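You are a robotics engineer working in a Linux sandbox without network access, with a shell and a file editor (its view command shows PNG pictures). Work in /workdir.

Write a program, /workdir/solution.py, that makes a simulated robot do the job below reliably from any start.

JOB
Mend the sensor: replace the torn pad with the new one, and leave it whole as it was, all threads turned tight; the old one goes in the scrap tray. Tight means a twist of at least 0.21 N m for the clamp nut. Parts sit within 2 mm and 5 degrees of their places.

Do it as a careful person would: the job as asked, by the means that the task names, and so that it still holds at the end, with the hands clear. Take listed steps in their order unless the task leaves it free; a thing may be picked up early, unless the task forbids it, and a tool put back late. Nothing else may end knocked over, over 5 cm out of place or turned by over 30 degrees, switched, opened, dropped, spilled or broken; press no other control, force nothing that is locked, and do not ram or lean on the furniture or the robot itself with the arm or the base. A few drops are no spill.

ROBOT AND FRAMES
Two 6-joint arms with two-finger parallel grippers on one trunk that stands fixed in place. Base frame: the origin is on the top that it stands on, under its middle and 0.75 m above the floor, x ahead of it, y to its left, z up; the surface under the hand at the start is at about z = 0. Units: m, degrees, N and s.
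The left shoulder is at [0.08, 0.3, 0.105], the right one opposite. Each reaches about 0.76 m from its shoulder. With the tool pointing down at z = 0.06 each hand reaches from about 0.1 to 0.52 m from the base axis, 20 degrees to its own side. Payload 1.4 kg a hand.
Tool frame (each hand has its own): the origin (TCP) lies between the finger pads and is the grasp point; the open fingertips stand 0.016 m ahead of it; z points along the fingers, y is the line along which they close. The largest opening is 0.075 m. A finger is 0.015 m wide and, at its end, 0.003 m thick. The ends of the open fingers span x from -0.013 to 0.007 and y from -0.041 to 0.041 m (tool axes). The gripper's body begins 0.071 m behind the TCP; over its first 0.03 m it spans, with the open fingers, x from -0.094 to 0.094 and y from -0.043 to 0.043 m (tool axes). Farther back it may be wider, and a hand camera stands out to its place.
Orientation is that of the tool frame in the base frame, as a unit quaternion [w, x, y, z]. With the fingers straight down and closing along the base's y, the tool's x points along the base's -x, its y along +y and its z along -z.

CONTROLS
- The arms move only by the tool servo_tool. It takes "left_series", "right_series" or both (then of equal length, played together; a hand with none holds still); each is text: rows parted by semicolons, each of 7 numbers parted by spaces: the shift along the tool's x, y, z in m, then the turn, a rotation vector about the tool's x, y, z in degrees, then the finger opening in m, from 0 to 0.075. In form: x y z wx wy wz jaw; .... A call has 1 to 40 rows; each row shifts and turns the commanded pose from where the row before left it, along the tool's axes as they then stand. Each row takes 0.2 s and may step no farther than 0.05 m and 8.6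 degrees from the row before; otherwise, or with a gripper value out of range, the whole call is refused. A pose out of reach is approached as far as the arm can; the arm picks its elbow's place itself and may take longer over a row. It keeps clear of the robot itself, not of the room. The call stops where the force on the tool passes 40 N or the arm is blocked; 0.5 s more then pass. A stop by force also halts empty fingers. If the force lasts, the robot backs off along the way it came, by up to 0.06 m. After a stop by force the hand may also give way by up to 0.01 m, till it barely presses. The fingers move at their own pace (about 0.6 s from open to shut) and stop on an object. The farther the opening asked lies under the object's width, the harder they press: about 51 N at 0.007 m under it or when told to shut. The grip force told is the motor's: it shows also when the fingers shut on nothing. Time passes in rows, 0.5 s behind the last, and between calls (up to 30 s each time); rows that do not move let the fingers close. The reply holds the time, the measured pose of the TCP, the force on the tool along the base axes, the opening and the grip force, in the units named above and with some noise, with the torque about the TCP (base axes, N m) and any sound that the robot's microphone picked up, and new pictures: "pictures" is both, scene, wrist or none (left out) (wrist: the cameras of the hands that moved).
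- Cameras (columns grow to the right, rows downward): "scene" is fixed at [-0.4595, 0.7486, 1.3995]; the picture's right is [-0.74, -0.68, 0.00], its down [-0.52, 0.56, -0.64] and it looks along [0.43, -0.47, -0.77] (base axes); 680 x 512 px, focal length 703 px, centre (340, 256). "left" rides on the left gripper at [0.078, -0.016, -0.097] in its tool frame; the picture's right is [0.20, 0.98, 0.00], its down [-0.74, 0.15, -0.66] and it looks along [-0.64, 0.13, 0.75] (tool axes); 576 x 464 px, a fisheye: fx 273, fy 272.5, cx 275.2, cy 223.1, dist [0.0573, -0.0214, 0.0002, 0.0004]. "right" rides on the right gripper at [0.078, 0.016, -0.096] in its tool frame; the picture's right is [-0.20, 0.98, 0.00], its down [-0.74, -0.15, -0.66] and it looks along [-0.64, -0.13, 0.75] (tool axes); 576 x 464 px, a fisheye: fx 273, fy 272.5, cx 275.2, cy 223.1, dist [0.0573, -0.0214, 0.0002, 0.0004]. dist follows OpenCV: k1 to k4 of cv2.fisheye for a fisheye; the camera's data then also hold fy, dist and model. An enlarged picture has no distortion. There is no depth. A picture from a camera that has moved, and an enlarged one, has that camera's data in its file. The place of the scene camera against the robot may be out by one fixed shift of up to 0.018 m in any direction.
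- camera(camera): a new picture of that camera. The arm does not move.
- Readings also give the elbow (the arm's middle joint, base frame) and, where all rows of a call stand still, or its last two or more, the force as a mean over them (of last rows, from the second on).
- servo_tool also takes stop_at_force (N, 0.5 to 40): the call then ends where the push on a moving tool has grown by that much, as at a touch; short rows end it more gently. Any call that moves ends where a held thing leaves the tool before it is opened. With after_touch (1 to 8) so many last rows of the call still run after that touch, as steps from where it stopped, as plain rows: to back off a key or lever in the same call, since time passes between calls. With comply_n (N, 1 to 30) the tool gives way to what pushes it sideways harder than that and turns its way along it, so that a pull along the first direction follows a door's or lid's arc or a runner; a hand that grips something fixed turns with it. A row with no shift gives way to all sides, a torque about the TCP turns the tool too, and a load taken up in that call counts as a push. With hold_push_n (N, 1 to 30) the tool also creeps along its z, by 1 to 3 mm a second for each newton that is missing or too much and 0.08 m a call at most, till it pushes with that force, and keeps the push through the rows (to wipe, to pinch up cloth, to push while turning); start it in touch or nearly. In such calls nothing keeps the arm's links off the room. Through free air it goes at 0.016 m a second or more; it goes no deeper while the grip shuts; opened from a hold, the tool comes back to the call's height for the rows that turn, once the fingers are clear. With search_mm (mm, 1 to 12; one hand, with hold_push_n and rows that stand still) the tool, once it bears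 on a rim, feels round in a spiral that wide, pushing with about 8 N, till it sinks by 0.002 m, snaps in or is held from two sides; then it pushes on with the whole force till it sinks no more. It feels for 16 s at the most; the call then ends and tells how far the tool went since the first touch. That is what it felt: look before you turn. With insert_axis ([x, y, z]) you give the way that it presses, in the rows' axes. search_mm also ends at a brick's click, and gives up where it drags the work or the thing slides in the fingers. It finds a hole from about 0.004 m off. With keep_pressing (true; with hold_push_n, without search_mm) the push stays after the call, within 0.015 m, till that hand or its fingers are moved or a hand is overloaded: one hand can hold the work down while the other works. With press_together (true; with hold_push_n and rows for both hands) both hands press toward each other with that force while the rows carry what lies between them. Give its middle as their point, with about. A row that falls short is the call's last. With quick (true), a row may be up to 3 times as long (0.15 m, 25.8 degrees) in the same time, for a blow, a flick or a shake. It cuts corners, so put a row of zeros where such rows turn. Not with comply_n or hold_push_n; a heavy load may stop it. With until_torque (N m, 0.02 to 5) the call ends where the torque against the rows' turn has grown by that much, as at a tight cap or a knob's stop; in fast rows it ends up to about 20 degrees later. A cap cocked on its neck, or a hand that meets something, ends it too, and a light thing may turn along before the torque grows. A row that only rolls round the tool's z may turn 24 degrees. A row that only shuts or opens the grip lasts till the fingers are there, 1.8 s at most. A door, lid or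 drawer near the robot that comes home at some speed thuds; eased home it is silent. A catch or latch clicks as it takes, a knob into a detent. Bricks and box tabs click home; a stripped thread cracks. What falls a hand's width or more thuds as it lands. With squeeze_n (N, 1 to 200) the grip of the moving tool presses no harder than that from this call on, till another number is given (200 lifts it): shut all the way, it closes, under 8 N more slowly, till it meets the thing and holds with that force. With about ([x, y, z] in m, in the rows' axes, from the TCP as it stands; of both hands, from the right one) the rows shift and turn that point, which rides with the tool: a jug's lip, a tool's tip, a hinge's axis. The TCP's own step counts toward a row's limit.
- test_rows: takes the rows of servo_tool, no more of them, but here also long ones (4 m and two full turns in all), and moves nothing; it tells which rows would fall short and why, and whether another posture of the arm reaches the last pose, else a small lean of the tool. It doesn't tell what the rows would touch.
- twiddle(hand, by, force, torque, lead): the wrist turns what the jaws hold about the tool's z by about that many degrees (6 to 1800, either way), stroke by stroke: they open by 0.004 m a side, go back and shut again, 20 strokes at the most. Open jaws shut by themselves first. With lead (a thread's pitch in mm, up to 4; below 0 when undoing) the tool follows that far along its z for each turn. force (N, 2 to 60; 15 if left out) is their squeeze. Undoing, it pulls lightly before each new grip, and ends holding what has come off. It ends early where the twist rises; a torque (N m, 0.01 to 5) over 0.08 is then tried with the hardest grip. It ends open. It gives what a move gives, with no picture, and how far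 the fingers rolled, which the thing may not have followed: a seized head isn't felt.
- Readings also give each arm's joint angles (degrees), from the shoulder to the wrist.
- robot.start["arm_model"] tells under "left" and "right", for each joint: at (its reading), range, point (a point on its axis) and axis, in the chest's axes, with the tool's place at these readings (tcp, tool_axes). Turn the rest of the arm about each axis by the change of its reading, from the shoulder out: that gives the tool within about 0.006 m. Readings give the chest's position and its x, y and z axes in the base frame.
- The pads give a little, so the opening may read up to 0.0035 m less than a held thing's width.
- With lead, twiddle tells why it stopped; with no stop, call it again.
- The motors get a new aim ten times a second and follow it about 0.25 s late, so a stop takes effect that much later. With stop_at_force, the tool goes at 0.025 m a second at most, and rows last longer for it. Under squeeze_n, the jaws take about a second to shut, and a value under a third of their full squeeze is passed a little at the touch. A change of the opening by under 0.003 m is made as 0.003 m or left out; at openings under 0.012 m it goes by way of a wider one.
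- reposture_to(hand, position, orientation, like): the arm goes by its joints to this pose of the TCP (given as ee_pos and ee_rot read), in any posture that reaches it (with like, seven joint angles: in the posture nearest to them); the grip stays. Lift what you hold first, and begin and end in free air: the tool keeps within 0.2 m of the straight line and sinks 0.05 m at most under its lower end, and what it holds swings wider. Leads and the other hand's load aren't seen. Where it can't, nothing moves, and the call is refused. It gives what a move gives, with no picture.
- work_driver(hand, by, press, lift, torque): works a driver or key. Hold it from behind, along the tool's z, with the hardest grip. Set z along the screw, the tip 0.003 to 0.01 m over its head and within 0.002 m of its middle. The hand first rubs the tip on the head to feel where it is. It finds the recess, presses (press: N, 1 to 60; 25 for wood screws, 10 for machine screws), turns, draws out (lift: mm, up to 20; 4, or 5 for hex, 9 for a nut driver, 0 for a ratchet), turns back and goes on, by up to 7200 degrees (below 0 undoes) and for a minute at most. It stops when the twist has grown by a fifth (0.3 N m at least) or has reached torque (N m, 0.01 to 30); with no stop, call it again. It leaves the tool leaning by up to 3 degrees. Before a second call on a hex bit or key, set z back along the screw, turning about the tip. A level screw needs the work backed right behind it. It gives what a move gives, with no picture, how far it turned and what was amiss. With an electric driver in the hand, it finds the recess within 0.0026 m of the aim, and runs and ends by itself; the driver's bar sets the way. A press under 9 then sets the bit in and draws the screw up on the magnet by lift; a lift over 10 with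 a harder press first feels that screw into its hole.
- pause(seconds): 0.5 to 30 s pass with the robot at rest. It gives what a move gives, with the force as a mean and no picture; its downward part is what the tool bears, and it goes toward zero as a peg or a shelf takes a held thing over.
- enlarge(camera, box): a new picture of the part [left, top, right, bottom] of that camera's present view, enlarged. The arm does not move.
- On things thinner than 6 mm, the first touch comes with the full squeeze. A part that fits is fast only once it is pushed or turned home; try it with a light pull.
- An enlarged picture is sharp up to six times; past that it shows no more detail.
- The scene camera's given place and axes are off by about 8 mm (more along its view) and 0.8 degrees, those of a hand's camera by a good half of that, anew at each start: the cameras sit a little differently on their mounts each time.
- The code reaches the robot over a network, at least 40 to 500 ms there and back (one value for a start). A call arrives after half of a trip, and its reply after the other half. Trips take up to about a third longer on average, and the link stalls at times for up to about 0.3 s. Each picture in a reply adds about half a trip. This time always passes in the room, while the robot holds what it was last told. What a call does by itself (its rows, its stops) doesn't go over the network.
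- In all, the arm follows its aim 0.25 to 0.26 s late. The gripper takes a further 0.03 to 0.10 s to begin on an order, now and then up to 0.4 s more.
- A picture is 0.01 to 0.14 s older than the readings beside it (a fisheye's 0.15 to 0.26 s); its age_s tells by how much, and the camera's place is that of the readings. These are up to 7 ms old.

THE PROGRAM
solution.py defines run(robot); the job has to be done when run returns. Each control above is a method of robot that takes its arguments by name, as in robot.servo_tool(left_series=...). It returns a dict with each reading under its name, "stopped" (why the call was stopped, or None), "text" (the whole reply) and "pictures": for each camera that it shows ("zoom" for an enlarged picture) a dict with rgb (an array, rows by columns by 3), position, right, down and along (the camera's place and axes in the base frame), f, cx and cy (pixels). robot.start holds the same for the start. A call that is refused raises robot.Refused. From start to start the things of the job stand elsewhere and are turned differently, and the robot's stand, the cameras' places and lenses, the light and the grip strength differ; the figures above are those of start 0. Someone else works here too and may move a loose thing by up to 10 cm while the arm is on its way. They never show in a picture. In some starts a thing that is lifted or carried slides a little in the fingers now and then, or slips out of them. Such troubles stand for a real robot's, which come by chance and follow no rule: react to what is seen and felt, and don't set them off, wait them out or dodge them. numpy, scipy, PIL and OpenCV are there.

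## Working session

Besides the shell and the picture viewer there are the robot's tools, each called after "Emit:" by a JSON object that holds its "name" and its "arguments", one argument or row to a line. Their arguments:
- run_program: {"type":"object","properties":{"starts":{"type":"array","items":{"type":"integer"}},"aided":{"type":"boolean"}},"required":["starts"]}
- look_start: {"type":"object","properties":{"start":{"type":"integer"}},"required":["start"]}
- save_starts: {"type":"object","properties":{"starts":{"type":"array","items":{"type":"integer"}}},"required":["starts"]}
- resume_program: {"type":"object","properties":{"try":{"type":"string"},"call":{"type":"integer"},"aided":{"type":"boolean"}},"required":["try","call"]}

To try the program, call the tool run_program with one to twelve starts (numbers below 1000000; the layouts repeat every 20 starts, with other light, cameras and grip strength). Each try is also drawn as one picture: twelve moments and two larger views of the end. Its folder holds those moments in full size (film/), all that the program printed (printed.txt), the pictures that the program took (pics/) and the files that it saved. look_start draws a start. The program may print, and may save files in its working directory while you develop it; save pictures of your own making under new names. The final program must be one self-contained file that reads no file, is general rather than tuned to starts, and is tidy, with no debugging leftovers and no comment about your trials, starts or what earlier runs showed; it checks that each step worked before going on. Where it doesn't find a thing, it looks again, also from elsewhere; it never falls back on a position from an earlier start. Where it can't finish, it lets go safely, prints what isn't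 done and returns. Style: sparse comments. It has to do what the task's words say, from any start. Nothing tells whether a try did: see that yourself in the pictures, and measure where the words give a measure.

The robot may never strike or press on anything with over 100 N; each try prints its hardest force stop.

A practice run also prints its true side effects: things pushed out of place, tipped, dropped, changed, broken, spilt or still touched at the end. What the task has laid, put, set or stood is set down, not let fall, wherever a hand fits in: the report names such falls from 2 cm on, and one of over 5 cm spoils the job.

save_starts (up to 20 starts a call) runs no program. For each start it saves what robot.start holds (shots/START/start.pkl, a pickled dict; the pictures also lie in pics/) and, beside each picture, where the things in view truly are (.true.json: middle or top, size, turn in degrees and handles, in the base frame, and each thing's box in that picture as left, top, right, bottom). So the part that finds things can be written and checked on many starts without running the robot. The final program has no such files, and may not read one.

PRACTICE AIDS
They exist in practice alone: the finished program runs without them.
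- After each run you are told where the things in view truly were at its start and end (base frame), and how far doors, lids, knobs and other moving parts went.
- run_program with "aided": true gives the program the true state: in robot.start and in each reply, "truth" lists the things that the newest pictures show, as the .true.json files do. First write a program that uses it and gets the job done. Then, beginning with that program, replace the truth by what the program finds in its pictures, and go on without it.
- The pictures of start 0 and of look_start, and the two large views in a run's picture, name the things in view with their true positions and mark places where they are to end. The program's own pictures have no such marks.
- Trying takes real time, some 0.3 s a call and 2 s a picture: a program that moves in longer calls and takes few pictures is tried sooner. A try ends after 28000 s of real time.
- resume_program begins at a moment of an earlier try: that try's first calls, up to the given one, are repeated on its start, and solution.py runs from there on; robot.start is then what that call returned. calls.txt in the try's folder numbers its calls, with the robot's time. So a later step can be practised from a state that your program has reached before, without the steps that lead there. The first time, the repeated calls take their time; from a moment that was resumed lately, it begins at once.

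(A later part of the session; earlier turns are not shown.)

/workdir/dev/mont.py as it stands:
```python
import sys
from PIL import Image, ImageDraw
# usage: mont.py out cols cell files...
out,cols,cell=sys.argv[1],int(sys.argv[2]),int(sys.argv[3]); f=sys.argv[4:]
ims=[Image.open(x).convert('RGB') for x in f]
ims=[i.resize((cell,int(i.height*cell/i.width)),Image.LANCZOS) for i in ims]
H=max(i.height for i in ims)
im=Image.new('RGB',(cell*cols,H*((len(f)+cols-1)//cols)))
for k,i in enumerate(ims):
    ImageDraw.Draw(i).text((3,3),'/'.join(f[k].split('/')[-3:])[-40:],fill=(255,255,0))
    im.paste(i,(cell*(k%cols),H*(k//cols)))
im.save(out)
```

```bash
cd /workdir; d=$(ls -d runs/*|tail -1); cat $d/out.txt | cut -c1-700; python3 dev/mont.py dev/z.png 4 480 $d/d*.jpg
```

```text
fingers 0.9882352941176471
sight q 0.95 413 innov [-9.96  6.12  2.3  -0.66  2.42 -1.9 ]
False [-0.86 -0.44 -0.27 -0.02  0.18 -0.05]
sight q 0.93 314 innov [ 0.1  -0.27 -0.4  -0.09  0.02  0.24]
[-1.11 -0.67 -0.65 -0.03  0.25  0.17]
False [-0.3   0.46 -0.57  0.14  0.04 -0.19]
sight q 0.94 298 innov [ 0.71 -0.72  0.02  0.04 -0.02 -0.1 ]
[-0.77 -0.39 -0.57  0.12 -0.   -0.29]
True [-0.11  0.12  0.04  0.02  0.04 -0.03]
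sight q 0.92 265 innov [ 0.69 -0.62 -0.32  0.02  0.01 -0.14]
[-0.4  -0.68 -0.26  0.02  0.03 -0.14]
True [ 0.02  0.23  0.04  0.03  0.03 -0.04] 31
clock: 79.7 | left_contact_force: [-1.0, 1.1, -0.1] | left_torque: [-0.14, -0.12, -0.04] | left_width: 0.0273 | left_grip_force: 13.3 | right_contact_force: [0.3, -0.8, -1.6] | right_torque: [0.01, 0.02, 0.0] | right_width: 0.075 | right_grip_force: 0.0 | fingers rolled: -104.0 | strokes: 6 | stopped: the arm has no room for the strokes
['stopped', 'text', 'clock', 'left_ee_pos', 'left_ee_rot', 'left_contact_force', 'left_torque', 'left_width', 'left_grip_force', 'left_joint angles', 'left_elbow', 'right_ee_pos', 'right_ee_rot', 'right_contact_force', 'right_torque', 'right_width', 'right_grip_force', 'right_joint angles', 'right_elbow', 'chest position', 'chest axes', 'fingers rolled', 'strokes', 'truth', 'pictures']
[  -2.27   -1.01    0.33   -0.85    1.09 -106.37] [ 38.7   5.3 110.5  67.5  91.1  95.3]
  truth [('pad', [0.337, 0.244, 0.017], 40.0, 0), ('clamp frame', [0.265, 0.044, 0.052], -73.0, 0), ('clamp nut', [0.252, 0.087, 0.063], 28.0, 0), ('clamp nut', [0.279, 0.0, 0.063], -73.0, 0), ('torn pad', [0.265, 0.043, 0.052], -73.0, 0)]
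sight q 0.79 302 innov [ 1.32  0.01  0.08 -0.48  0.12  0.08]
[  -1.3    -2.2     0.48   -0.5     1.4  -106.29]
clock: 142.4 | left_contact_force: [1.5, -1.0, 1.7] | left_mean force: [1.29, -1.13, 0.46] | left_torque: [-0.03, 0.01, 0.0] | left_width: 0.0423 | left_grip_force: 0.1 | right_contact_force: [-0.2, 0.2, 0.1] | right_mean force: [0.2, -0.07, -0.12] | right_torque: [0.03, -0.01, -0.03] | right_width: 0.075 | right_grip_force: 0.1 | fingers rolled: -300.0 | strokes: 5
['stopped', 'text', 'clock', 'left_ee_pos', 'left_ee_rot', 'left_contact_force', 'left_mean force', 'left_torque', 'left_width', 'left_grip_force', 'left_joint angles', 'left_elbow', 'right_ee_pos', 'right_ee_rot', 'right_contact_force', 'right_mean force', 'right_torque', 'right_width', 'right_grip_force', 'right_joint angles', 'right_elbow', 'chest position', 'chest axes', 'fingers rolled', 'strokes', 'truth', 'pictures']
[  1.52   0.04   1.53   1.44   0.86 -96.53] [ 39.    5.3 110.9  65.4  90.6  85.9]
  truth [('pad', [0.337, 0.244, 0.017], 40.0, 0), ('clamp frame', [0.265, 0.044, 0.052], -73.0, 0), ('clamp nut', [0.252, 0.087, 0.064], -47.0, 0), ('clamp nut', [0.279, 0.0, 0.063], -73.0, 0), ('torn pad', [0.265, 0.043, 0.052], -73.0, 0)]
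sight q 0.91 252 innov [-0.52  0.42 -0.02  0.15  0.07  0.14]
[  1.51   0.52   1.56   1.36   0.68 -96.44]
clock: 171.1 | left_contact_force: [1.8, -2.5, 2.0] | left_torque: [0.09, 0.03, -0.06] | left_width: 0.027 | left_grip_force: 12.5 | right_contact_force: [-0.1, 0.4, -0.4] | right_torque: [-0.01, -0.01, -0.01] | right_width: 0.075 | right_grip_force: 0.1 | fingers rolled: -10.0 | strokes: 3 | stopped: the arm has no room for the strokes
['stopped', 'text', 'clock', 'left_ee_pos', 'left_ee_rot', 'left_contact_force', 'left_torque', 'left_width', 'left_grip_force', 'left_joint angles', 'left_elbow', 'right_ee_pos', 'right_ee_rot', 'right_contact_force', 'right_torque', 'right_width', 'right_grip_force', 'right_joint angles', 'right_elbow', 'chest position', 'chest axes', 'fingers rolled', 'strokes', 'truth', 'pictures']
[  -0.9    -1.87    2.5     0.2     2.21 -110.26] [ 39.4   4.2 112.1  66.4  92.   99.9]
  truth [('pad', [0.337, 0.244, 0.017], 40.0, 0), ('clamp frame', [0.265, 0.044, 0.052], -73.0, 0), ('clamp nut', [0.252, 0.088, 0.064], -39.0, 0), ('clamp nut', [0.279, 0.0, 0.063], -73.0, 0), ('torn pad', [0.265, 0.043, 0.052], -73.0, 0)]
sight q 0.85 329 innov [ 0.09  0.95  0.19 -0.28 -0.01  0.56]
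[  -0.11   -1.66    2.67    0.29    2.38 -109.92]
clock: 213.1 | left_contact_force: [-4.0, 0.6, 0.4] | left_torque: [0.01, -0.09, -0.05] | left_width: 0.0447 | left_grip_force: 1.0 | right_contact_force: [0.9, -0.9, -0.3] | right_torque: [-0.04, -0.01, 0.01] | right_width: 0.075 | right_grip_force: 0.0 | fingers rolled: 0.0 | strokes: 0 | stopped: the grip shut on nothing
['stopped', 'text', 'clock', 'left_ee_pos', 'left_ee_rot', 'left_contact_force', 'left_torque', 'left_width', 'left_grip_force', 'left_joint angles', 'left_elbow', 'right_ee_pos', 'right_ee_rot', 'right_contact_force', 'right_torque', 'right_width', 'right_grip_force', 'right_joint angles', 'right_elbow', 'chest position', 'chest axes', 'fingers rolled', 'strokes', 'truth', 'pictures']
[ 5.22 -4.28  2.84 -1.49  0.63 20.44] [ 50.5  14.8 100.2  68.4  91.5 -19.3]
  truth [('pad', [0.337, 0.244, 0.017], 40.0, 0), ('clamp frame', [0.265, 0.044, 0.052], -73.0, 0), ('clamp nut', [0.252, 0.088, 0.064], -39.0, 0), ('clamp nut', [0.279, 0.0, 0.063], -73.0, 0), ('torn pad', [0.265, 0.043, 0.052], -73.0, 0)]
sight q 0.63 111 innov [-0.64  0.2   0.25 -0.02 -0.47 -0.54]
[ 5.5  -2.9   2.66 -1.75  0.44 19.99]
real 303 s
```

```bash
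cd /workdir; ls; wc -l src/*.py dev/*.py; cat src/10_geometry.py
```

```text
__pycache__
dev
pics
runs
shots
sol.py
solution.py
src
start0
   77 src/10_geometry.py
  226 src/20_vision.py
   53 src/30_models.py
  188 src/40_hand.py
   24 dev/base.py
   35 dev/bundle.py
   24 dev/dbg.py
   13 dev/e1.py
   16 dev/e2.py
   15 dev/e3.py
   13 dev/e4.py
   22 dev/ex.py
   28 dev/fing.py
   14 dev/geo1.py
   31 dev/geo2.py
   21 dev/geo3.py
   32 dev/harness.py
   35 dev/kin1.py
   12 dev/mont.py
   17 dev/t_fing.py
  116 dev/vis.py
 1012 total
"""Replace the torn gel pad of the touch sensor.

The hand cameras are matched against edge models of the parts; the same matches calibrate
the arms. Lengths are in metres, except the dimensions of prisms and outlines (mm).
"""
import cv2
import numpy as np
from scipy.ndimage import gaussian_filter1d
from scipy.optimize import least_squares
from scipy.spatial.transform import Rotation

MM = 1e-3
DEG = np.pi / 180


class Failed(Exception):
    """A step could not be carried out."""


# ---------------------------------------------------------------- poses

def pose(p=(0, 0, 0), R=None, yaw=0.0):
    T = np.eye(4)
    c, s = np.cos(yaw * DEG), np.sin(yaw * DEG)
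    T[:3, :3] = [[c, -s, 0], [s, c, 0], [0, 0, 1]] if R is None else R
    T[:3, 3] = p
    return T


def inv(T):
    return pose(-T[:3, :3].T @ T[:3, 3], T[:3, :3].T)


def apply(T, P):
    return np.asarray(P) @ T[:3, :3].T + T[:3, 3]


def twist(x):
    return pose(x[:3], cv2.Rodrigues(np.array(x[3:], float))[0])


def untwist(T):
    return np.r_[T[:3, 3], Rotation.from_matrix(T[:3, :3]).as_rotvec()]


def lifted(T, dz):
    return pose((0, 0, dz)) @ T


def yaw_of(T):
    return np.arctan2(T[1, 0], T[0, 0]) / DEG


def tilt_of(T):
    return np.arccos(min(abs(T[2, 2]), 1.0)) / DEG


def wrap(angle, period=360.0):
    return (angle + period / 2) % period - period / 2


def unit(v):
    return v / (np.linalg.norm(v, axis=-1, keepdims=True) + 1e-12)


DOWN = pose(R=np.diag([-1.0, 1.0, -1.0]))


def downward(p, yaw):
    """Tool pose with the fingers down and the camera on the side opposite to yaw."""
    return pose(p, yaw=yaw) @ DOWN


def heading(T):
    return yaw_of(T @ DOWN)
```

```bash
cd /workdir; cat src/20_vision.py src/30_models.py
```

```text
# ---------------------------------------------------------------- pictures and edge matching

ANY, BLUE, NOT_BLUE, DARK, LIGHT = range(5)


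class Picture:
    def __init__(self, data):
        self.rgb = np.asarray(data['rgb'], np.float32)
        self.size = np.array(self.rgb.shape[1::-1])
        self.f = np.array([data['f'], data.get('fy', data['f'])])
        self.c = np.array([data['cx'], data['cy']]) - 0.5
        self.poly = [*data['dist'][::-1], 1] if data.get('model') == 'fisheye' else None
        axes = np.array([data['right'], data['down'], data['along']]).T
        self.given = pose(data['position'], Rotation.from_matrix(axes).as_matrix())
        self.pose = self.given
        self.blocked = np.zeros(self.rgb.shape[:2], np.uint8)

    def project(self, P):
        if self.poly is None:
            return P[..., :2] / np.maximum(P[..., 2:], 1e-4) * self.f + self.c
        r = np.linalg.norm(P[..., :2], axis=-1, keepdims=True) + 1e-12
        a = np.arctan2(r, P[..., 2:])
        return P[..., :2] / r * a * np.polyval(self.poly, a * a) * self.f + self.c

    def sample(self, uv):
        grid = uv.astype(np.float32).reshape(uv.shape[0], -1, 2)
        out = cv2.remap(self.rgb, grid, None, cv2.INTER_LINEAR, borderMode=cv2.BORDER_REPLICATE)
        return out.reshape(*uv.shape[:-1], 3)

    def sees(self, P):
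        uv = self.project(P)
        inside = ((uv > 3) & (uv < self.size - 4)).all(-1)
        inside &= P[..., 2] > 0.42 * np.linalg.norm(P, axis=-1)
        ij = np.clip(uv, 0, self.size - 1).astype(int)
        return inside & (self.blocked[ij[..., 1], ij[..., 0]] == 0)

    def block(self, P, margin=3):
        """Mask the convex hull of points given in the camera's frame."""
        uv = np.clip(self.project(P[P[:, 2] > 0.005]), -5000, 5000)
        hull = cv2.convexHull(uv.round().astype(np.int32))
        cv2.fillConvexPoly(self.blocked, hull, 1)
        cv2.polylines(self.blocked, [hull], True, 1, 2 * margin)


class Prism:
    """Upright prism whose outline is a rounded rectangle."""

    def __init__(self, length, width, radius, bottom, top, at=(0, 0)):
        self.half = np.array([length, width]) * MM / 2
        self.radius, self.bottom, self.top = radius * MM, bottom * MM, top * MM
        self.at = np.array(at) * MM

    def outline(self, step):
        points, normals, core = [], [], self.half - self.radius
        for k, corner in enumerate([(1, 1), (-1, 1), (-1, -1), (1, -1)]):
            n = max(int(self.radius * np.pi / 2 / step), 0 if core.max() > 1e-6 else 4)
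            a = (k + (np.arange(n) + 0.5) / max(n, 1)) * np.pi / 2
            arc = np.c_[np.cos(a), np.sin(a)]
            out = np.round([np.cos((k + 1) * np.pi / 2), np.sin((k + 1) * np.pi / 2)])
            along = np.array([-out[1], out[0]]) * core
            n = int(2 * np.linalg.norm(along) / step)
            side = np.outer((np.arange(n) + 0.5) / max(n, 1) * 2 - 1, along)
            points += [core * corner + self.radius * arc, out * self.half + side]
            normals += [arc, np.tile(out, (n, 1))]
        return np.vstack(points) + self.at, np.vstack(normals)

    def distance(self, xy):
        q = abs(xy - self.at) - self.half + self.radius
        return np.linalg.norm(np.maximum(q, 0), axis=-1) + np.minimum(q.max(-1), 0) - self.radius

    def hides(self, P, eye, grow):
        d = eye - P
        t = (np.array([self.bottom, self.top]) - P[:, 2:]) / np.where(abs(d[:, 2:]) < 1e-9, 1e-9, d[:, 2:])
        t = np.clip(np.sort(t, 1), 0, 1)
        steps = t[:, :1] + (t[:, 1:] - t[:, :1]) * np.linspace(0, 1, 12)
        gap = self.distance(P[:, None, :2] + steps[..., None] * d[:, None, :2]).min(1)
        return (t[:, 1] > t[:, 0] + 1e-4) & (gap < grow)

    def corners(self):
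        xy = self.outline(4 * MM)[0]
        return np.vstack([np.c_[xy, np.full(len(xy), z)] for z in (self.bottom, self.top)])


def disc(diameter, bottom, top, at=(0, 0)):
    return Prism(diameter, diameter, diameter / 2, bottom, top, at)


class Rim:
    """Edge of a prism: its 'top', the 'far' or 'near' half of that, or the near 'foot'.

    kind tells how the inside of the outline differs from the outside.
    """

    def __init__(self, prism, part, kind, weight=1.0, step=2.0):
        self.prism, self.part, self.kind, self.weight = prism, part, kind, weight
        self.xy, self.out = prism.outline(step * MM)

    def samples(self, eye):
        near = ((eye[:2] - self.xy) * self.out).sum(1) > 0
        keep = {'top': near | True, 'far': ~near}.get(self.part, near)
        z = np.full(keep.sum(), self.prism.bottom if self.part == 'foot' else self.prism.top)
        out = np.c_[self.out[keep], 0 * z]
        return np.c_[self.xy[keep], z], np.cross([0, 0, 1], out), out


class Flank:
    """The two upright outlines of a cylinder."""

    def __init__(self, prism, kind, weight=1.0, step=1.5):
        self.prism, self.kind, self.weight = prism, kind, weight
        self.z = np.arange(prism.bottom + MM, prism.top - 0.5 * MM, step * MM)

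    def samples(self, eye):
        toward = eye[:2] - self.prism.at
        c = min(self.prism.radius / (np.linalg.norm(toward) + 1e-9), 1.0)
        z = self.z if c < 0.7 else self.z[:0]
        a = np.arctan2(toward[1], toward[0]) + np.repeat([-1, 1], len(z)) * np.arccos(c)
        out = np.c_[np.cos(a), np.sin(a), 0 * a]
        P = np.c_[self.prism.at + self.prism.radius * out[:, :2], np.tile(z, 2)]
        return P, np.tile([0.0, 0.0, 1.0], (len(P), 1)), out


class Line:
    """Polyline with a fixed outward direction."""
    prism = None

    def __init__(self, corners, out, kind, weight=1.0, step=1.0):
        corners = np.array(corners, float)
        s = np.r_[0, np.cumsum(np.linalg.norm(np.diff(corners, axis=0), axis=1))]
        t = np.arange(0, s[-1], step)
        P = np.array([np.interp(t, s, c) for c in corners.T]).T * MM
        self.data = (P[1:] + P[:-1]) / 2, unit(np.diff(P, axis=0)), np.tile(out, (len(P) - 1, 1))
        self.kind, self.weight = kind, weight

    def samples(self, eye):
        return self.data


class Model:
    def __init__(self, edges, solids=()):
        self.edges, self.solids = list(edges), list(solids)

    def __add__(self, other):
        return Model(self.edges + other.edges, self.solids + other.solids)

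    def visible(self, picture, T):
        """Rows of point, tangent, outward direction, kind, weight and edge number."""
        eye, rows = inv(T)[:3, 3], []
        for i, edge in enumerate(self.edges):
            P, tangent, out = edge.samples(eye)
            keep = np.ones(len(P), bool)
            for solid in self.solids:
                if solid is not edge.prism and len(P) and solid.top > P[:, 2].min() + 0.2 * MM:
                    keep &= ~solid.hides(P, eye, 0.4 * MM)
            rows.append(np.c_[P, tangent, out, np.tile([edge.kind, edge.weight, i], (len(P), 1))][keep])
        rows = np.vstack(rows)
        return rows[picture.sees(apply(T, rows[:, :3]))]


def edge_candidates(picture, rows, T, reach):
    """Offsets and strengths of the three best edges across each projected sample."""
    P = rows[:, :3]
    uv = picture.project(apply(T, P))
    t = unit(picture.project(apply(T, P + 1e-4 * rows[:, 3:6])) - uv)
    n = np.c_[t[:, 1], -t[:, 0]]
    outward = picture.project(apply(T, P + 1e-4 * rows[:, 6:9])) - uv
    n *= np.where((outward * n).sum(1, keepdims=True) < 0, -1, 1)
    s = np.arange(-reach - 4, reach + 4.01, 0.5)
    grid = s[:, None, None] * n[:, None, None] + np.arange(-2, 3)[:, None] * t[:, None, None]
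    profile = picture.sample(uv[:, None, None] + grid).mean(2)
    slope = 2 * gaussian_filter1d(profile, 1.6, axis=1, order=1, mode='nearest')
    light, blue = slope @ [0.3, 0.55, 0.15], (slope[..., 2] - slope[..., 0]) / 2
    size = np.hypot(light, blue)
    kind = rows[:, 9:10]
    r = np.select([kind == BLUE, kind == NOT_BLUE, kind == DARK, kind == LIGHT],
                  [np.minimum(size, -3 * blue), np.minimum(size, 3 * blue), light, -light], size)
    r = r / np.sqrt(gaussian_filter1d(profile.mean(-1), 3, axis=1) / 100 + 0.1)
    before, mid, after = r[:, 6:-8], r[:, 7:-7], r[:, 8:-6]
    peak = np.where((mid > before) & (mid >= after) & (mid > 1.5), mid, 0)
    best = np.arange(len(r))[:, None], np.argsort(-peak, 1)[:, :3]
    bend = np.minimum(before[best] - 2 * mid[best] + after[best], -1e-6)
    return uv, n, s[7:-7][best[1]] + 0.25 * (before - after)[best] / bend * (peak[best] > 0), peak[best]


class Match:
    """A model fitted to a picture. T is its pose in the camera's frame."""

    def __init__(self, picture, model, T, spread, reaches=(12, 6, 3, 2)):
        self.picture, self.model = picture, model
        self.T, self.quality, self.count = T, 0.0, 0
        self.rows, self.good = np.zeros((0, 12)), np.zeros(0, bool)
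        prior = np.diag(np.array(spread, float) ** -2)
        for reach in reaches:
            rows = model.visible(picture, self.T)
            if len(rows) < 12:
                self.quality = 0.0
                return
            uv, n, offset, strength = edge_candidates(picture, rows, self.T, reach)
            merit = strength / (strength.max(1, keepdims=True) + 1e-6) * np.minimum(strength / 6, 1)
            P, each = rows[:, :3], np.arange(len(rows))
            for scale in np.maximum(reach * np.array([1, 0.7, 0.5, 0.35, 0.25]), 0.6):
                at = picture.project(apply(self.T, P))
                shift = np.array([((picture.project(apply(self.T, P + d)) - at) * n).sum(1)
                                  for d in np.eye(3) * 1e-5]).T / 1e-5
                J = np.c_[shift, np.cross(P, shift)]
                miss = offset - ((at - uv) * n).sum(1, keepdims=True)
                likely = merit / (1 + (miss / scale) ** 2) ** 2
                pick = each, likely.argmax(1)
                w = likely[pick] * rows[:, 10] / (2 * scale) ** 2
                H = J.T @ (J * w[:, None]) + prior
                pull = J.T @ (w * miss[pick]) - prior @ untwist(inv(T) @ self.T)
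                self.T = self.T @ twist(np.linalg.solve(H, pull))
            self.rows, self.information = rows, H
            self.good = (abs(miss[pick]) < max(1.2, reach / 3)) & (strength[pick] > 0)
            self.quality = np.average(self.good, weights=rows[:, 10])
            self.count = int(self.good.sum())

    @property
    def pose(self):
        return self.picture.pose @ self.T


def spread(across, up, tilt, turn):
    return [across * MM, across * MM, up * MM, tilt * DEG, tilt * DEG, turn * DEG]


# ---------------------------------------------------------------- the parts (mm)

STUD_X = 46.0
BODY_TOP, FRAME_TOP, STUD_TOP, POCKET_FLOOR = 47.5, 55.5, 64.5, 43.0
FRAME_HEIGHT, NUT_HEIGHT, PAD_HEIGHT = 8.0, 15.0, 18.0
TIP = 16 * MM

PLATE = Prism(159.5, 109.6, 2, 0, 14.8)
BODY = Prism(119, 47.4, 1.5, 15, BODY_TOP)


def frame_model(z=0.0, holes=True):
    slab = Prism(119.9, 53.8, 3, z, z + FRAME_HEIGHT)
    window = Prism(41.6, 31.4, 0, z, z + FRAME_HEIGHT)
    edges = [Rim(slab, 'far', BLUE), Rim(slab, 'foot', BLUE), Rim(window, 'top', NOT_BLUE)]
    if holes:
        edges += [Rim(disc(7, z, z + FRAME_HEIGHT, (x, 0)), 'top', ANY) for x in (-STUD_X, STUD_X)]
    return Model(edges, [slab])


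def nut_model(z=0.0, x=0.0):
    knob = disc(27.6, z, z + NUT_HEIGHT, (x, 0))
    return Model([Rim(knob, 'top', ANY, step=1.5), Rim(disc(6.2, z, z + NUT_HEIGHT, (x, 0)), 'top', DARK, step=1)], [knob])


def sensor_model(frame=True, nuts=(-1, 1)):
    model = Model([Rim(PLATE, 'far', DARK, step=3)], [BODY])
    if frame:
        model += frame_model(BODY_TOP, holes=False) + Model([], [Prism(40, 30, 3, 47, 61)])
    for side in nuts:
        model += nut_model(FRAME_TOP, side * STUD_X)
    return model


# A finger's outline as the hand camera sees it: x, distance from its gripping face, z.
FINGER_FRONT = [(7, 2.6, 14.8), (7, 3.3, 13), (7, 3.9, 10.2), (7, 4.5, 7.2), (7, 5.3, 2.2), (7, 6.35, -3),
                (7, 7.25, -8), (7, 8.2, -12.8), (7, 9.95, -17.2), (7, 13.1, -25.2), (7, 16.2, -32.5)]
FINGER_BACK = [(5.9, 0.2, 15.6), (4.3, 0.2, 16), (-3.1, 0.2, 16), (-6.3, 0.2, 14), (-8.6, 0.2, 11.1),
               (-13.5, 0.15, 5.4), (-18.3, 0.3, 0), (-23.1, 0.6, -5.4), (-27.8, 0.95, -10.9)]
FINGER_HULL = FINGER_FRONT + FINGER_BACK + [(7, 0, 16), (7, 24, -50), (7, 24, -72), (7, 0, -72),
                                            (-75, 0, -66), (-75, 24, -72)]
GRIPPER_HULL = [(x, y, z) for x in (-94, 8) for y in (-60, 60) for z in (-60, -140)]


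def on_finger(points, side, width):
    return np.array(points, float) * [1, side, 1] + [0, side * width / MM / 2, 0]


def finger_model(width):
    return Model(Line(on_finger(outline, side, width), (0, side * out, 0), DARK)
                 for side in (-1, 1) for outline, out in ((FINGER_FRONT, 1), (FINGER_BACK, -1)))
```

```bash
cd /workdir; cat src/40_hand.py dev/ex.py dev/e4.py dev/harness.py dev/stub.sh dev/build.sh dev/dbg.py
```

```text
# ---------------------------------------------------------------- one arm

JOINTS = [0, 1, 3, 4, 5, 6]
OPEN = 0.075


class Hand:
    """Moves one arm in the frame of the table, correcting its readings by what its camera saw."""

    def __init__(self, robot, name):
        self.robot, self.name = robot, name
        start, model = robot.start, robot.start['arm_model'][name]
        chest = pose(start['chest position'], np.array(start['chest axes']).T)
        self.zero = np.radians(model['at'])[JOINTS]
        self.limits = np.radians(model['range'])[JOINTS]
        self.points = apply(chest, model['point'])[JOINTS]
        self.axes = unit(np.array(model['axis'])[JOINTS] @ chest[:3, :3].T)
        self.tool = chest @ pose(model['tcp'], Rotation.from_matrix(np.array(model['tool_axes']).T).as_matrix())
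        self.base = self.points[0, :2]
        self.errors, self.sightings = np.zeros(10), []
        self.note(start)
        self.command, self.jaw = self.read, OPEN
        self.lens = Picture(start['pictures'][name])
        self.given_mount = self.mount = inv(self.read) @ self.lens.given

    def note(self, reply):
        q = reply[self.name + '_ee_rot']
        self.read = pose(reply[self.name + '_ee_pos'], Rotation.from_quat([*q[1:], q[0]]).as_matrix())
        self.joints = np.radians(reply[self.name + '_joint angles'])[JOINTS]
        self.width = reply[self.name + '_width']
        self.force = np.array(reply[self.name + '_contact_force'])
        return reply

    def chain(self, joints):
        """The tool's pose and the Jacobian at the TCP."""
        T, axes, points = np.eye(4), [], []
        for axis, point, turn in zip(self.axes, self.points, joints - self.zero):
            axes.append(T[:3, :3] @ axis)
            points.append(apply(T, point))
            R = cv2.Rodrigues(axis * turn)[0]
            T = T @ pose(point - R @ point, R)
        T = T @ self.tool
        return T, np.c_[np.cross(axes, T[:3, 3] - np.array(points)), axes].T

    def solve(self, T):
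        reach = T[:2, 3] - self.base
        azimuth = np.arctan2(reach[1], reach[0]) / DEG
        joints = self.zero.copy()
        joints[0] = azimuth * DEG * np.sign(self.axes[0, 2])
        joints[5] = wrap(heading(T) - azimuth) * DEG * np.sign(self.axes[5, 2])
        for _ in range(30):
            now, J = self.chain(joints)
            miss = np.r_[T[:3, 3] - now[:3, 3], untwist(T @ inv(now))[3:]]
            if abs(miss).max() < 1e-6:
                return joints
            step = np.linalg.solve(J.T @ J + 1e-6 * np.eye(6), J.T @ miss)
            joints = joints + step / max(1.0, abs(step).max() / 0.4)
        return None

    @staticmethod
    def stand(errors):
        return pose(errors[6:9], yaw=errors[9] / DEG)

    def corrected(self, read, joints, errors):
        return self.stand(errors) @ read @ inv(self.chain(joints)[0]) @ self.chain(joints + errors[:6])[0]

    @property
    def pose(self):
        return self.corrected(self.read, self.joints, self.errors)

    def joints_for(self, T):
        joints = self.solve(inv(self.stand(self.errors)) @ T)
        return None if joints is None else joints - self.errors[:6]

    def margin(self, T):
        """Degrees left to the nearest joint limit."""
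        joints = self.joints_for(T)
        if joints is None:
            return -90.0
        return min((joints - self.limits[:, 0]).min(), (self.limits[:, 1] - joints).min()) / DEG

    def learn(self, match, place):
        """Refit the arm's errors to a sighting of a thing at a known place; the newest counts most."""
        seen = place @ inv(match.T) @ inv(self.mount)
        self.sightings = self.sightings[-11:] + [(match.picture.read, match.picture.joints, seen)]
        sigma = [np.repeat([1.2 * MM, 0.5 * DEG], 3)] * (len(self.sightings) - 1) + [np.repeat([0.1 * MM, 0.15 * DEG], 3)]
        prior = np.r_[[2.5 * DEG] * 6, 10 * MM, 10 * MM, 2 * MM, 1.5 * DEG]

        def misfit(errors):
            return np.concatenate([untwist(inv(seen) @ self.corrected(read, joints, errors)) / s
                                   for (read, joints, seen), s in zip(self.sightings, sigma)] + [errors / prior])
        self.errors = least_squares(misfit, self.errors, x_scale=prior, max_nfev=6).x
        match.picture.pose = self.corrected(match.picture.read, match.picture.joints, self.errors) @ self.mount

    def send(self, commands, **options):
        """Play commanded poses as rows."""
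        rows, last = [], self.command
        for T in commands:
            x = untwist(inv(last) @ T)
            rows.append(' '.join('%.6f' % v for v in (*x[:3], *x[3:] / DEG, self.jaw)))
            last = T
        for first in range(0, len(rows), 40):
            series = {self.name + '_series': ';'.join(rows[first:first + 40])}
            reply = self.note(self.robot.servo_tool(**series, **options))
            if reply['stopped']:
                break
        self.command = last
        lag = untwist(inv(last) @ self.read)
        if reply['stopped'] or np.linalg.norm(lag[:3]) > 15 * MM or np.linalg.norm(lag[3:]) > 4 * DEG:
            self.command = self.read
        return reply

    def route(self, goal, step, start=None):
        """Straight line of commands; the wrist turns the way that its joint allows."""
        start = self.command if start is None else start
        roll = wrap(heading(goal) - heading(start))
        if abs(roll) > 60:
            change = self.solve(goal) - self.solve(start)
            roll += 360 * round(((change[[0, 5]] @ self.axes[[0, 5], 2]) / DEG - roll) / 360)
        lean = untwist(inv(pose(yaw=roll) @ start) @ goal)[3:]
        shift = goal[:3, 3] - start[:3, 3]
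        n = int(max(np.linalg.norm(shift) / step, (abs(roll) + np.linalg.norm(lean) / DEG) / 8)) + 1
        return [pose(start[:3, 3] + shift * k, yaw=roll * k) @ pose(R=start[:3, :3]) @ twist(np.r_[0, 0, 0, lean * k])
                for k in np.arange(1, n + 1) / n]

    def command_for(self, T):
        if self.margin(T) < 1.2:
            raise Failed('a place is out of the %s arm\'s reach' % self.name)
        return self.chain(self.joints_for(T))[0]

    def move(self, *goals, step=0.03, **options):
        commands = [self.command]
        for T in goals:
            commands += self.route(self.command_for(T), step, commands[-1])
        return self.send(commands[1:] + commands[-1:], **options)

    def miss(self, T):
        now = self.pose
        return np.r_[T[:3, 3] - now[:3, 3], untwist(T @ inv(now))[3:]]

    def nudge(self, x, step=0.01, **options):
        """Shift and turn the command by x, given in the table's axes."""
        change = np.linalg.solve(self.chain(self.joints + self.errors[:6])[1], x)
        x = self.chain(self.joints)[1] @ change
        goal = pose(self.command[:3, 3] + x[:3]) @ twist(np.r_[0, 0, 0, x[3:]]) @ pose(R=self.command[:3, :3])
        return self.send(self.route(goal, step) + [goal], **options)

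    def settle(self, T, within=0.5 * MM, tries=8):
        for _ in range(tries):
            x = self.miss(T)
            if np.linalg.norm(x[:3]) < within and np.linalg.norm(x[3:]) < 0.7 * DEG:
                return True
            self.nudge(x * 0.9)
        return False

    def grip(self, jaw, rows=1, **options):
        self.jaw = jaw
        return self.send([self.command] * rows, **options)

    def look(self, points=None):
        """A picture from the hand's camera, enlarged to the given points of the table's frame."""
        if points is None:
            data = self.robot.camera(camera=self.name)['pictures'][self.name]
        else:
            uv = self.lens.project(apply(inv(self.pose @ self.mount), points))
            low, high = np.clip(uv.min(0), 0, self.lens.size), np.clip(uv.max(0), 0, self.lens.size)
            half = np.clip((high - low).max() / 2 + 10, 50, 180)
            middle = np.clip((low + high) / 2, half, self.lens.size - half)
            box = [int(v) for v in (*(middle - half), *(middle + half))]
            data = self.robot.enlarge(camera=self.name, box=box)['pictures']['zoom']
        return self.prepare(data)

    def prepare(self, data):
        picture = Picture(data)
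        picture.read, picture.joints = picture.given @ inv(self.given_mount), self.joints
        picture.pose = self.corrected(picture.read, self.joints, self.errors) @ self.mount
        for hull in (on_finger(FINGER_HULL, -1, self.width), on_finger(FINGER_HULL, 1, self.width), GRIPPER_HULL):
            picture.block(apply(inv(self.mount), np.array(hull) * MM))
        return picture

    def find_fingers(self, picture):
        picture.blocked[:] = 0
        model, guess = finger_model(self.width), inv(self.given_mount)
        starts = [guess @ pose(np.array([x, y, z]) * MM) for x, z in ((0, 0), (4, 4), (-4, -4), (4, -4), (-4, 4)) for y in (-4, 0, 4)]
        rough = max((Match(picture, model, T, spread(5, 5, 0.05, 0.05), (14, 7, 3)) for T in starts), key=lambda m: m.quality)
        return Match(picture, model, rough.T, spread(3, 3, 0.3, 0.3), (4, 2, 2))


from dbg import *
def box(S,half=(.08,.055),z=(0.015,.06)): return apply(S,[(x*half[0],y*half[1],h) for x in(-1,1) for y in(-1,1) for h in z])
N=[0]
def save(*ms):
    N[0]+=1; cv2.imwrite('d%03d.jpg'%N[0],draw(*ms)[...,::-1])
def sight(H,S,model,first=False,pic=None):
    pic=pic or H.look(box(S)); T=inv(pic.pose)@S
    if first:
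        ms=[Match(pic,frame_model(BODY_TOP,False),T@pose((dx*MM,dy*MM,0)),spread(20,20,2,2),(24,12,6)) for dx in(-15,0,15) for dy in(-15,0,15)]
        m=max((Match(pic,model,m.T,spread(20,20,5,5),(16,8,4,2)) for m in ms),key=lambda m:m.quality)
    else: m=Match(pic,model,T,spread(5,5,1,1))
    print('sight q %.2f'%m.quality,m.count,'innov',show(inv(lifted(S,.056))@lifted(m.pose,.056))); save(m)
    H.learn(m,S); return m
def setup(robot,h):
    t=truth(robot.start,'touch sensor')[0]; S=pose([*t['centre'][:2],0],yaw=t['yaw'])
    H=Hand(robot,h); H.move(downward([.3,H.base[1]*.8,.13],0))
    m=H.find_fingers(H.look(apply(H.pose,np.array([[.01,-.05,.016],[.01,.05,.016],[-.02,0,-.02]])))); H.mount=inv(m.T); print('fingers',m.quality)
    return H,S
def azim(H,p): return np.degrees(np.arctan2(*(np.array(p[:2])-H.base)[::-1]))
def tr(robot,H):
    r=robot.camera(camera=H.name)
    print('  truth',[(t['name'],t['centre'],t['yaw'],t['tilt']) for t in r['truth'] if t['name'] in('clamp nut','clamp frame','pad','torn pad')])
from ex import *
def run(robot):
    H,S=setup(robot,'left'); M=sensor_model()
    p=apply(S,[-STUD_X*MM,0,0]); az=azim(H,p)
    H.move(downward([*S[:2,3],.13],az)); sight(H,S,M,True)
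    H.jaw=.045
    z=FRAME_TOP*MM+TIP+3*MM
    for dz in(.03,.016,0):
        G=downward([*p[:2],z+dz],az); H.move(G); print(H.settle(G),sx(H.miss(G))); sight(H,S,M); print(sx(H.miss(G)))
    print(H.settle(G),sx(H.miss(G)),robot.n)
    for k in range(4):
        r=H.note(robot.twiddle(hand='left',by=-360,lead=-1.0)); print(brief(r)); print(list(r)); print(sx(H.miss(G)),np.degrees(H.joints)); H.command=H.read
        tr(robot,H); sight(H,S,sensor_model(nuts=(1,))); print(sx(H.miss(G)))
"""Dev only: wraps the robot, logs every call and reply, sends prints to a file."""
import pickle, sys, time, traceback, cv2, numpy as np, contextlib
def pack(r):
    o=dict(r); o['pictures']={}
    for k,p in (r.get('pictures') or {}).items():
        q=dict(p); q['rgb']=cv2.imencode('.png',np.ascontiguousarray(p['rgb']),[cv2.IMWRITE_PNG_COMPRESSION,1])[1]; o['pictures'][k]=q
    return o
def load(d):
    out=[]
    with open(d+'/log.pkl','rb') as f:
        while True:
            try: n,kw,r=pickle.load(f)
            except EOFError: break
            for p in r.get('pictures',{}).values(): p['rgb']=cv2.imdecode(p['rgb'],1)
            out.append((n,kw,r))
    return out
class Proxy:
    def __init__(s,robot):
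        s._r=robot; s.start=robot.start; s.Refused=robot.Refused; s._f=open('log.pkl','wb'); s.n=0
        s._log('start',{},robot.start)
    def _log(s,n,kw,r): pickle.dump((n,kw,pack(r)),s._f); s._f.flush()
    def __getattr__(s,n):
        f=getattr(s._r,n)
        def g(**kw):
            r=f(**kw); s.n+=1; s._log(n,kw,r); return r
        return g
def go(robot,fn):
    with open('out.txt','w',buffering=1) as f, contextlib.redirect_stdout(f):
        t=time.time()
        try: fn(Proxy(robot))
        except Exception: traceback.print_exc(file=f); print('CRASH',file=sys.stderr)
        print('real %.0f s'%(time.time()-t))
#!/bin/bash
cat > /workdir/solution.py <<F
import sys
sys.path[:0]=['/workdir/dev','/workdir']
import harness, $1
def run(robot): harness.go(robot,$1.run)
F
#!/bin/bash
cat /workdir/src/[0-9]*.py > /workdir/sol.py
import numpy as np, cv2
from sol import *
np.set_printoptions(precision=2,suppress=True,linewidth=170)
def show(T): x=untwist(T); return np.r_[x[:3]*1000,np.degrees(x[3:])].round(2)
def sx(x): return np.r_[x[:3]*1000,np.degrees(x[3:])].round(2)
def truth(r,name): return [t for t in r['truth'] if t['name']==name]
def draw(*ms,k=1,blocked=True):
    pic=ms[0].picture
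    im=pic.rgb.astype(np.uint8).copy()
    if blocked: cv2.drawContours(im,cv2.findContours(pic.blocked.copy(),cv2.RETR_LIST,cv2.CHAIN_APPROX_NONE)[0],-1,(90,90,0),1)
    im=cv2.resize(im,None,fx=k,fy=k,interpolation=cv2.INTER_CUBIC)
    for m in ms:
        for g,u in zip(m.good,pic.project(apply(m.T,m.rows[:,:3]))):
            cv2.circle(im,tuple(((u+.5)*k-.5).round().astype(int).tolist()),1,(0,255,0) if g else (255,0,0),-1)
    cv2.putText(im,' '.join('%.2f'%m.quality for m in ms),(5,im.shape[0]-8),0,.6,(255,255,0),1)
    return im
def sheet(ims,path='/workdir/dev/z.png',cols=3,cell=None):
    if cell: ims=[cv2.resize(i,(cell,int(i.shape[0]*cell/i.shape[1])),interpolation=cv2.INTER_AREA) for i in ims]
    h=max(i.shape[0] for i in ims); w=max(i.shape[1] for i in ims); S=np.zeros((h*((len(ims)+cols-1)//cols),w*min(cols,len(ims)),3),np.uint8)
    for k,i in enumerate(ims): S[k//cols*h:k//cols*h+i.shape[0],k%cols*w:k%cols*w+i.shape[1]]=i
    cv2.imwrite(path,S[...,::-1])
class Fake:
    def __init__(s,start): s.start=start
def brief(r): return ' | '.join(l for l in r['text'].split('\n') if not l.startswith(('chest','left_e','right_e','left_j','right_j','left joints','right joints')))
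```

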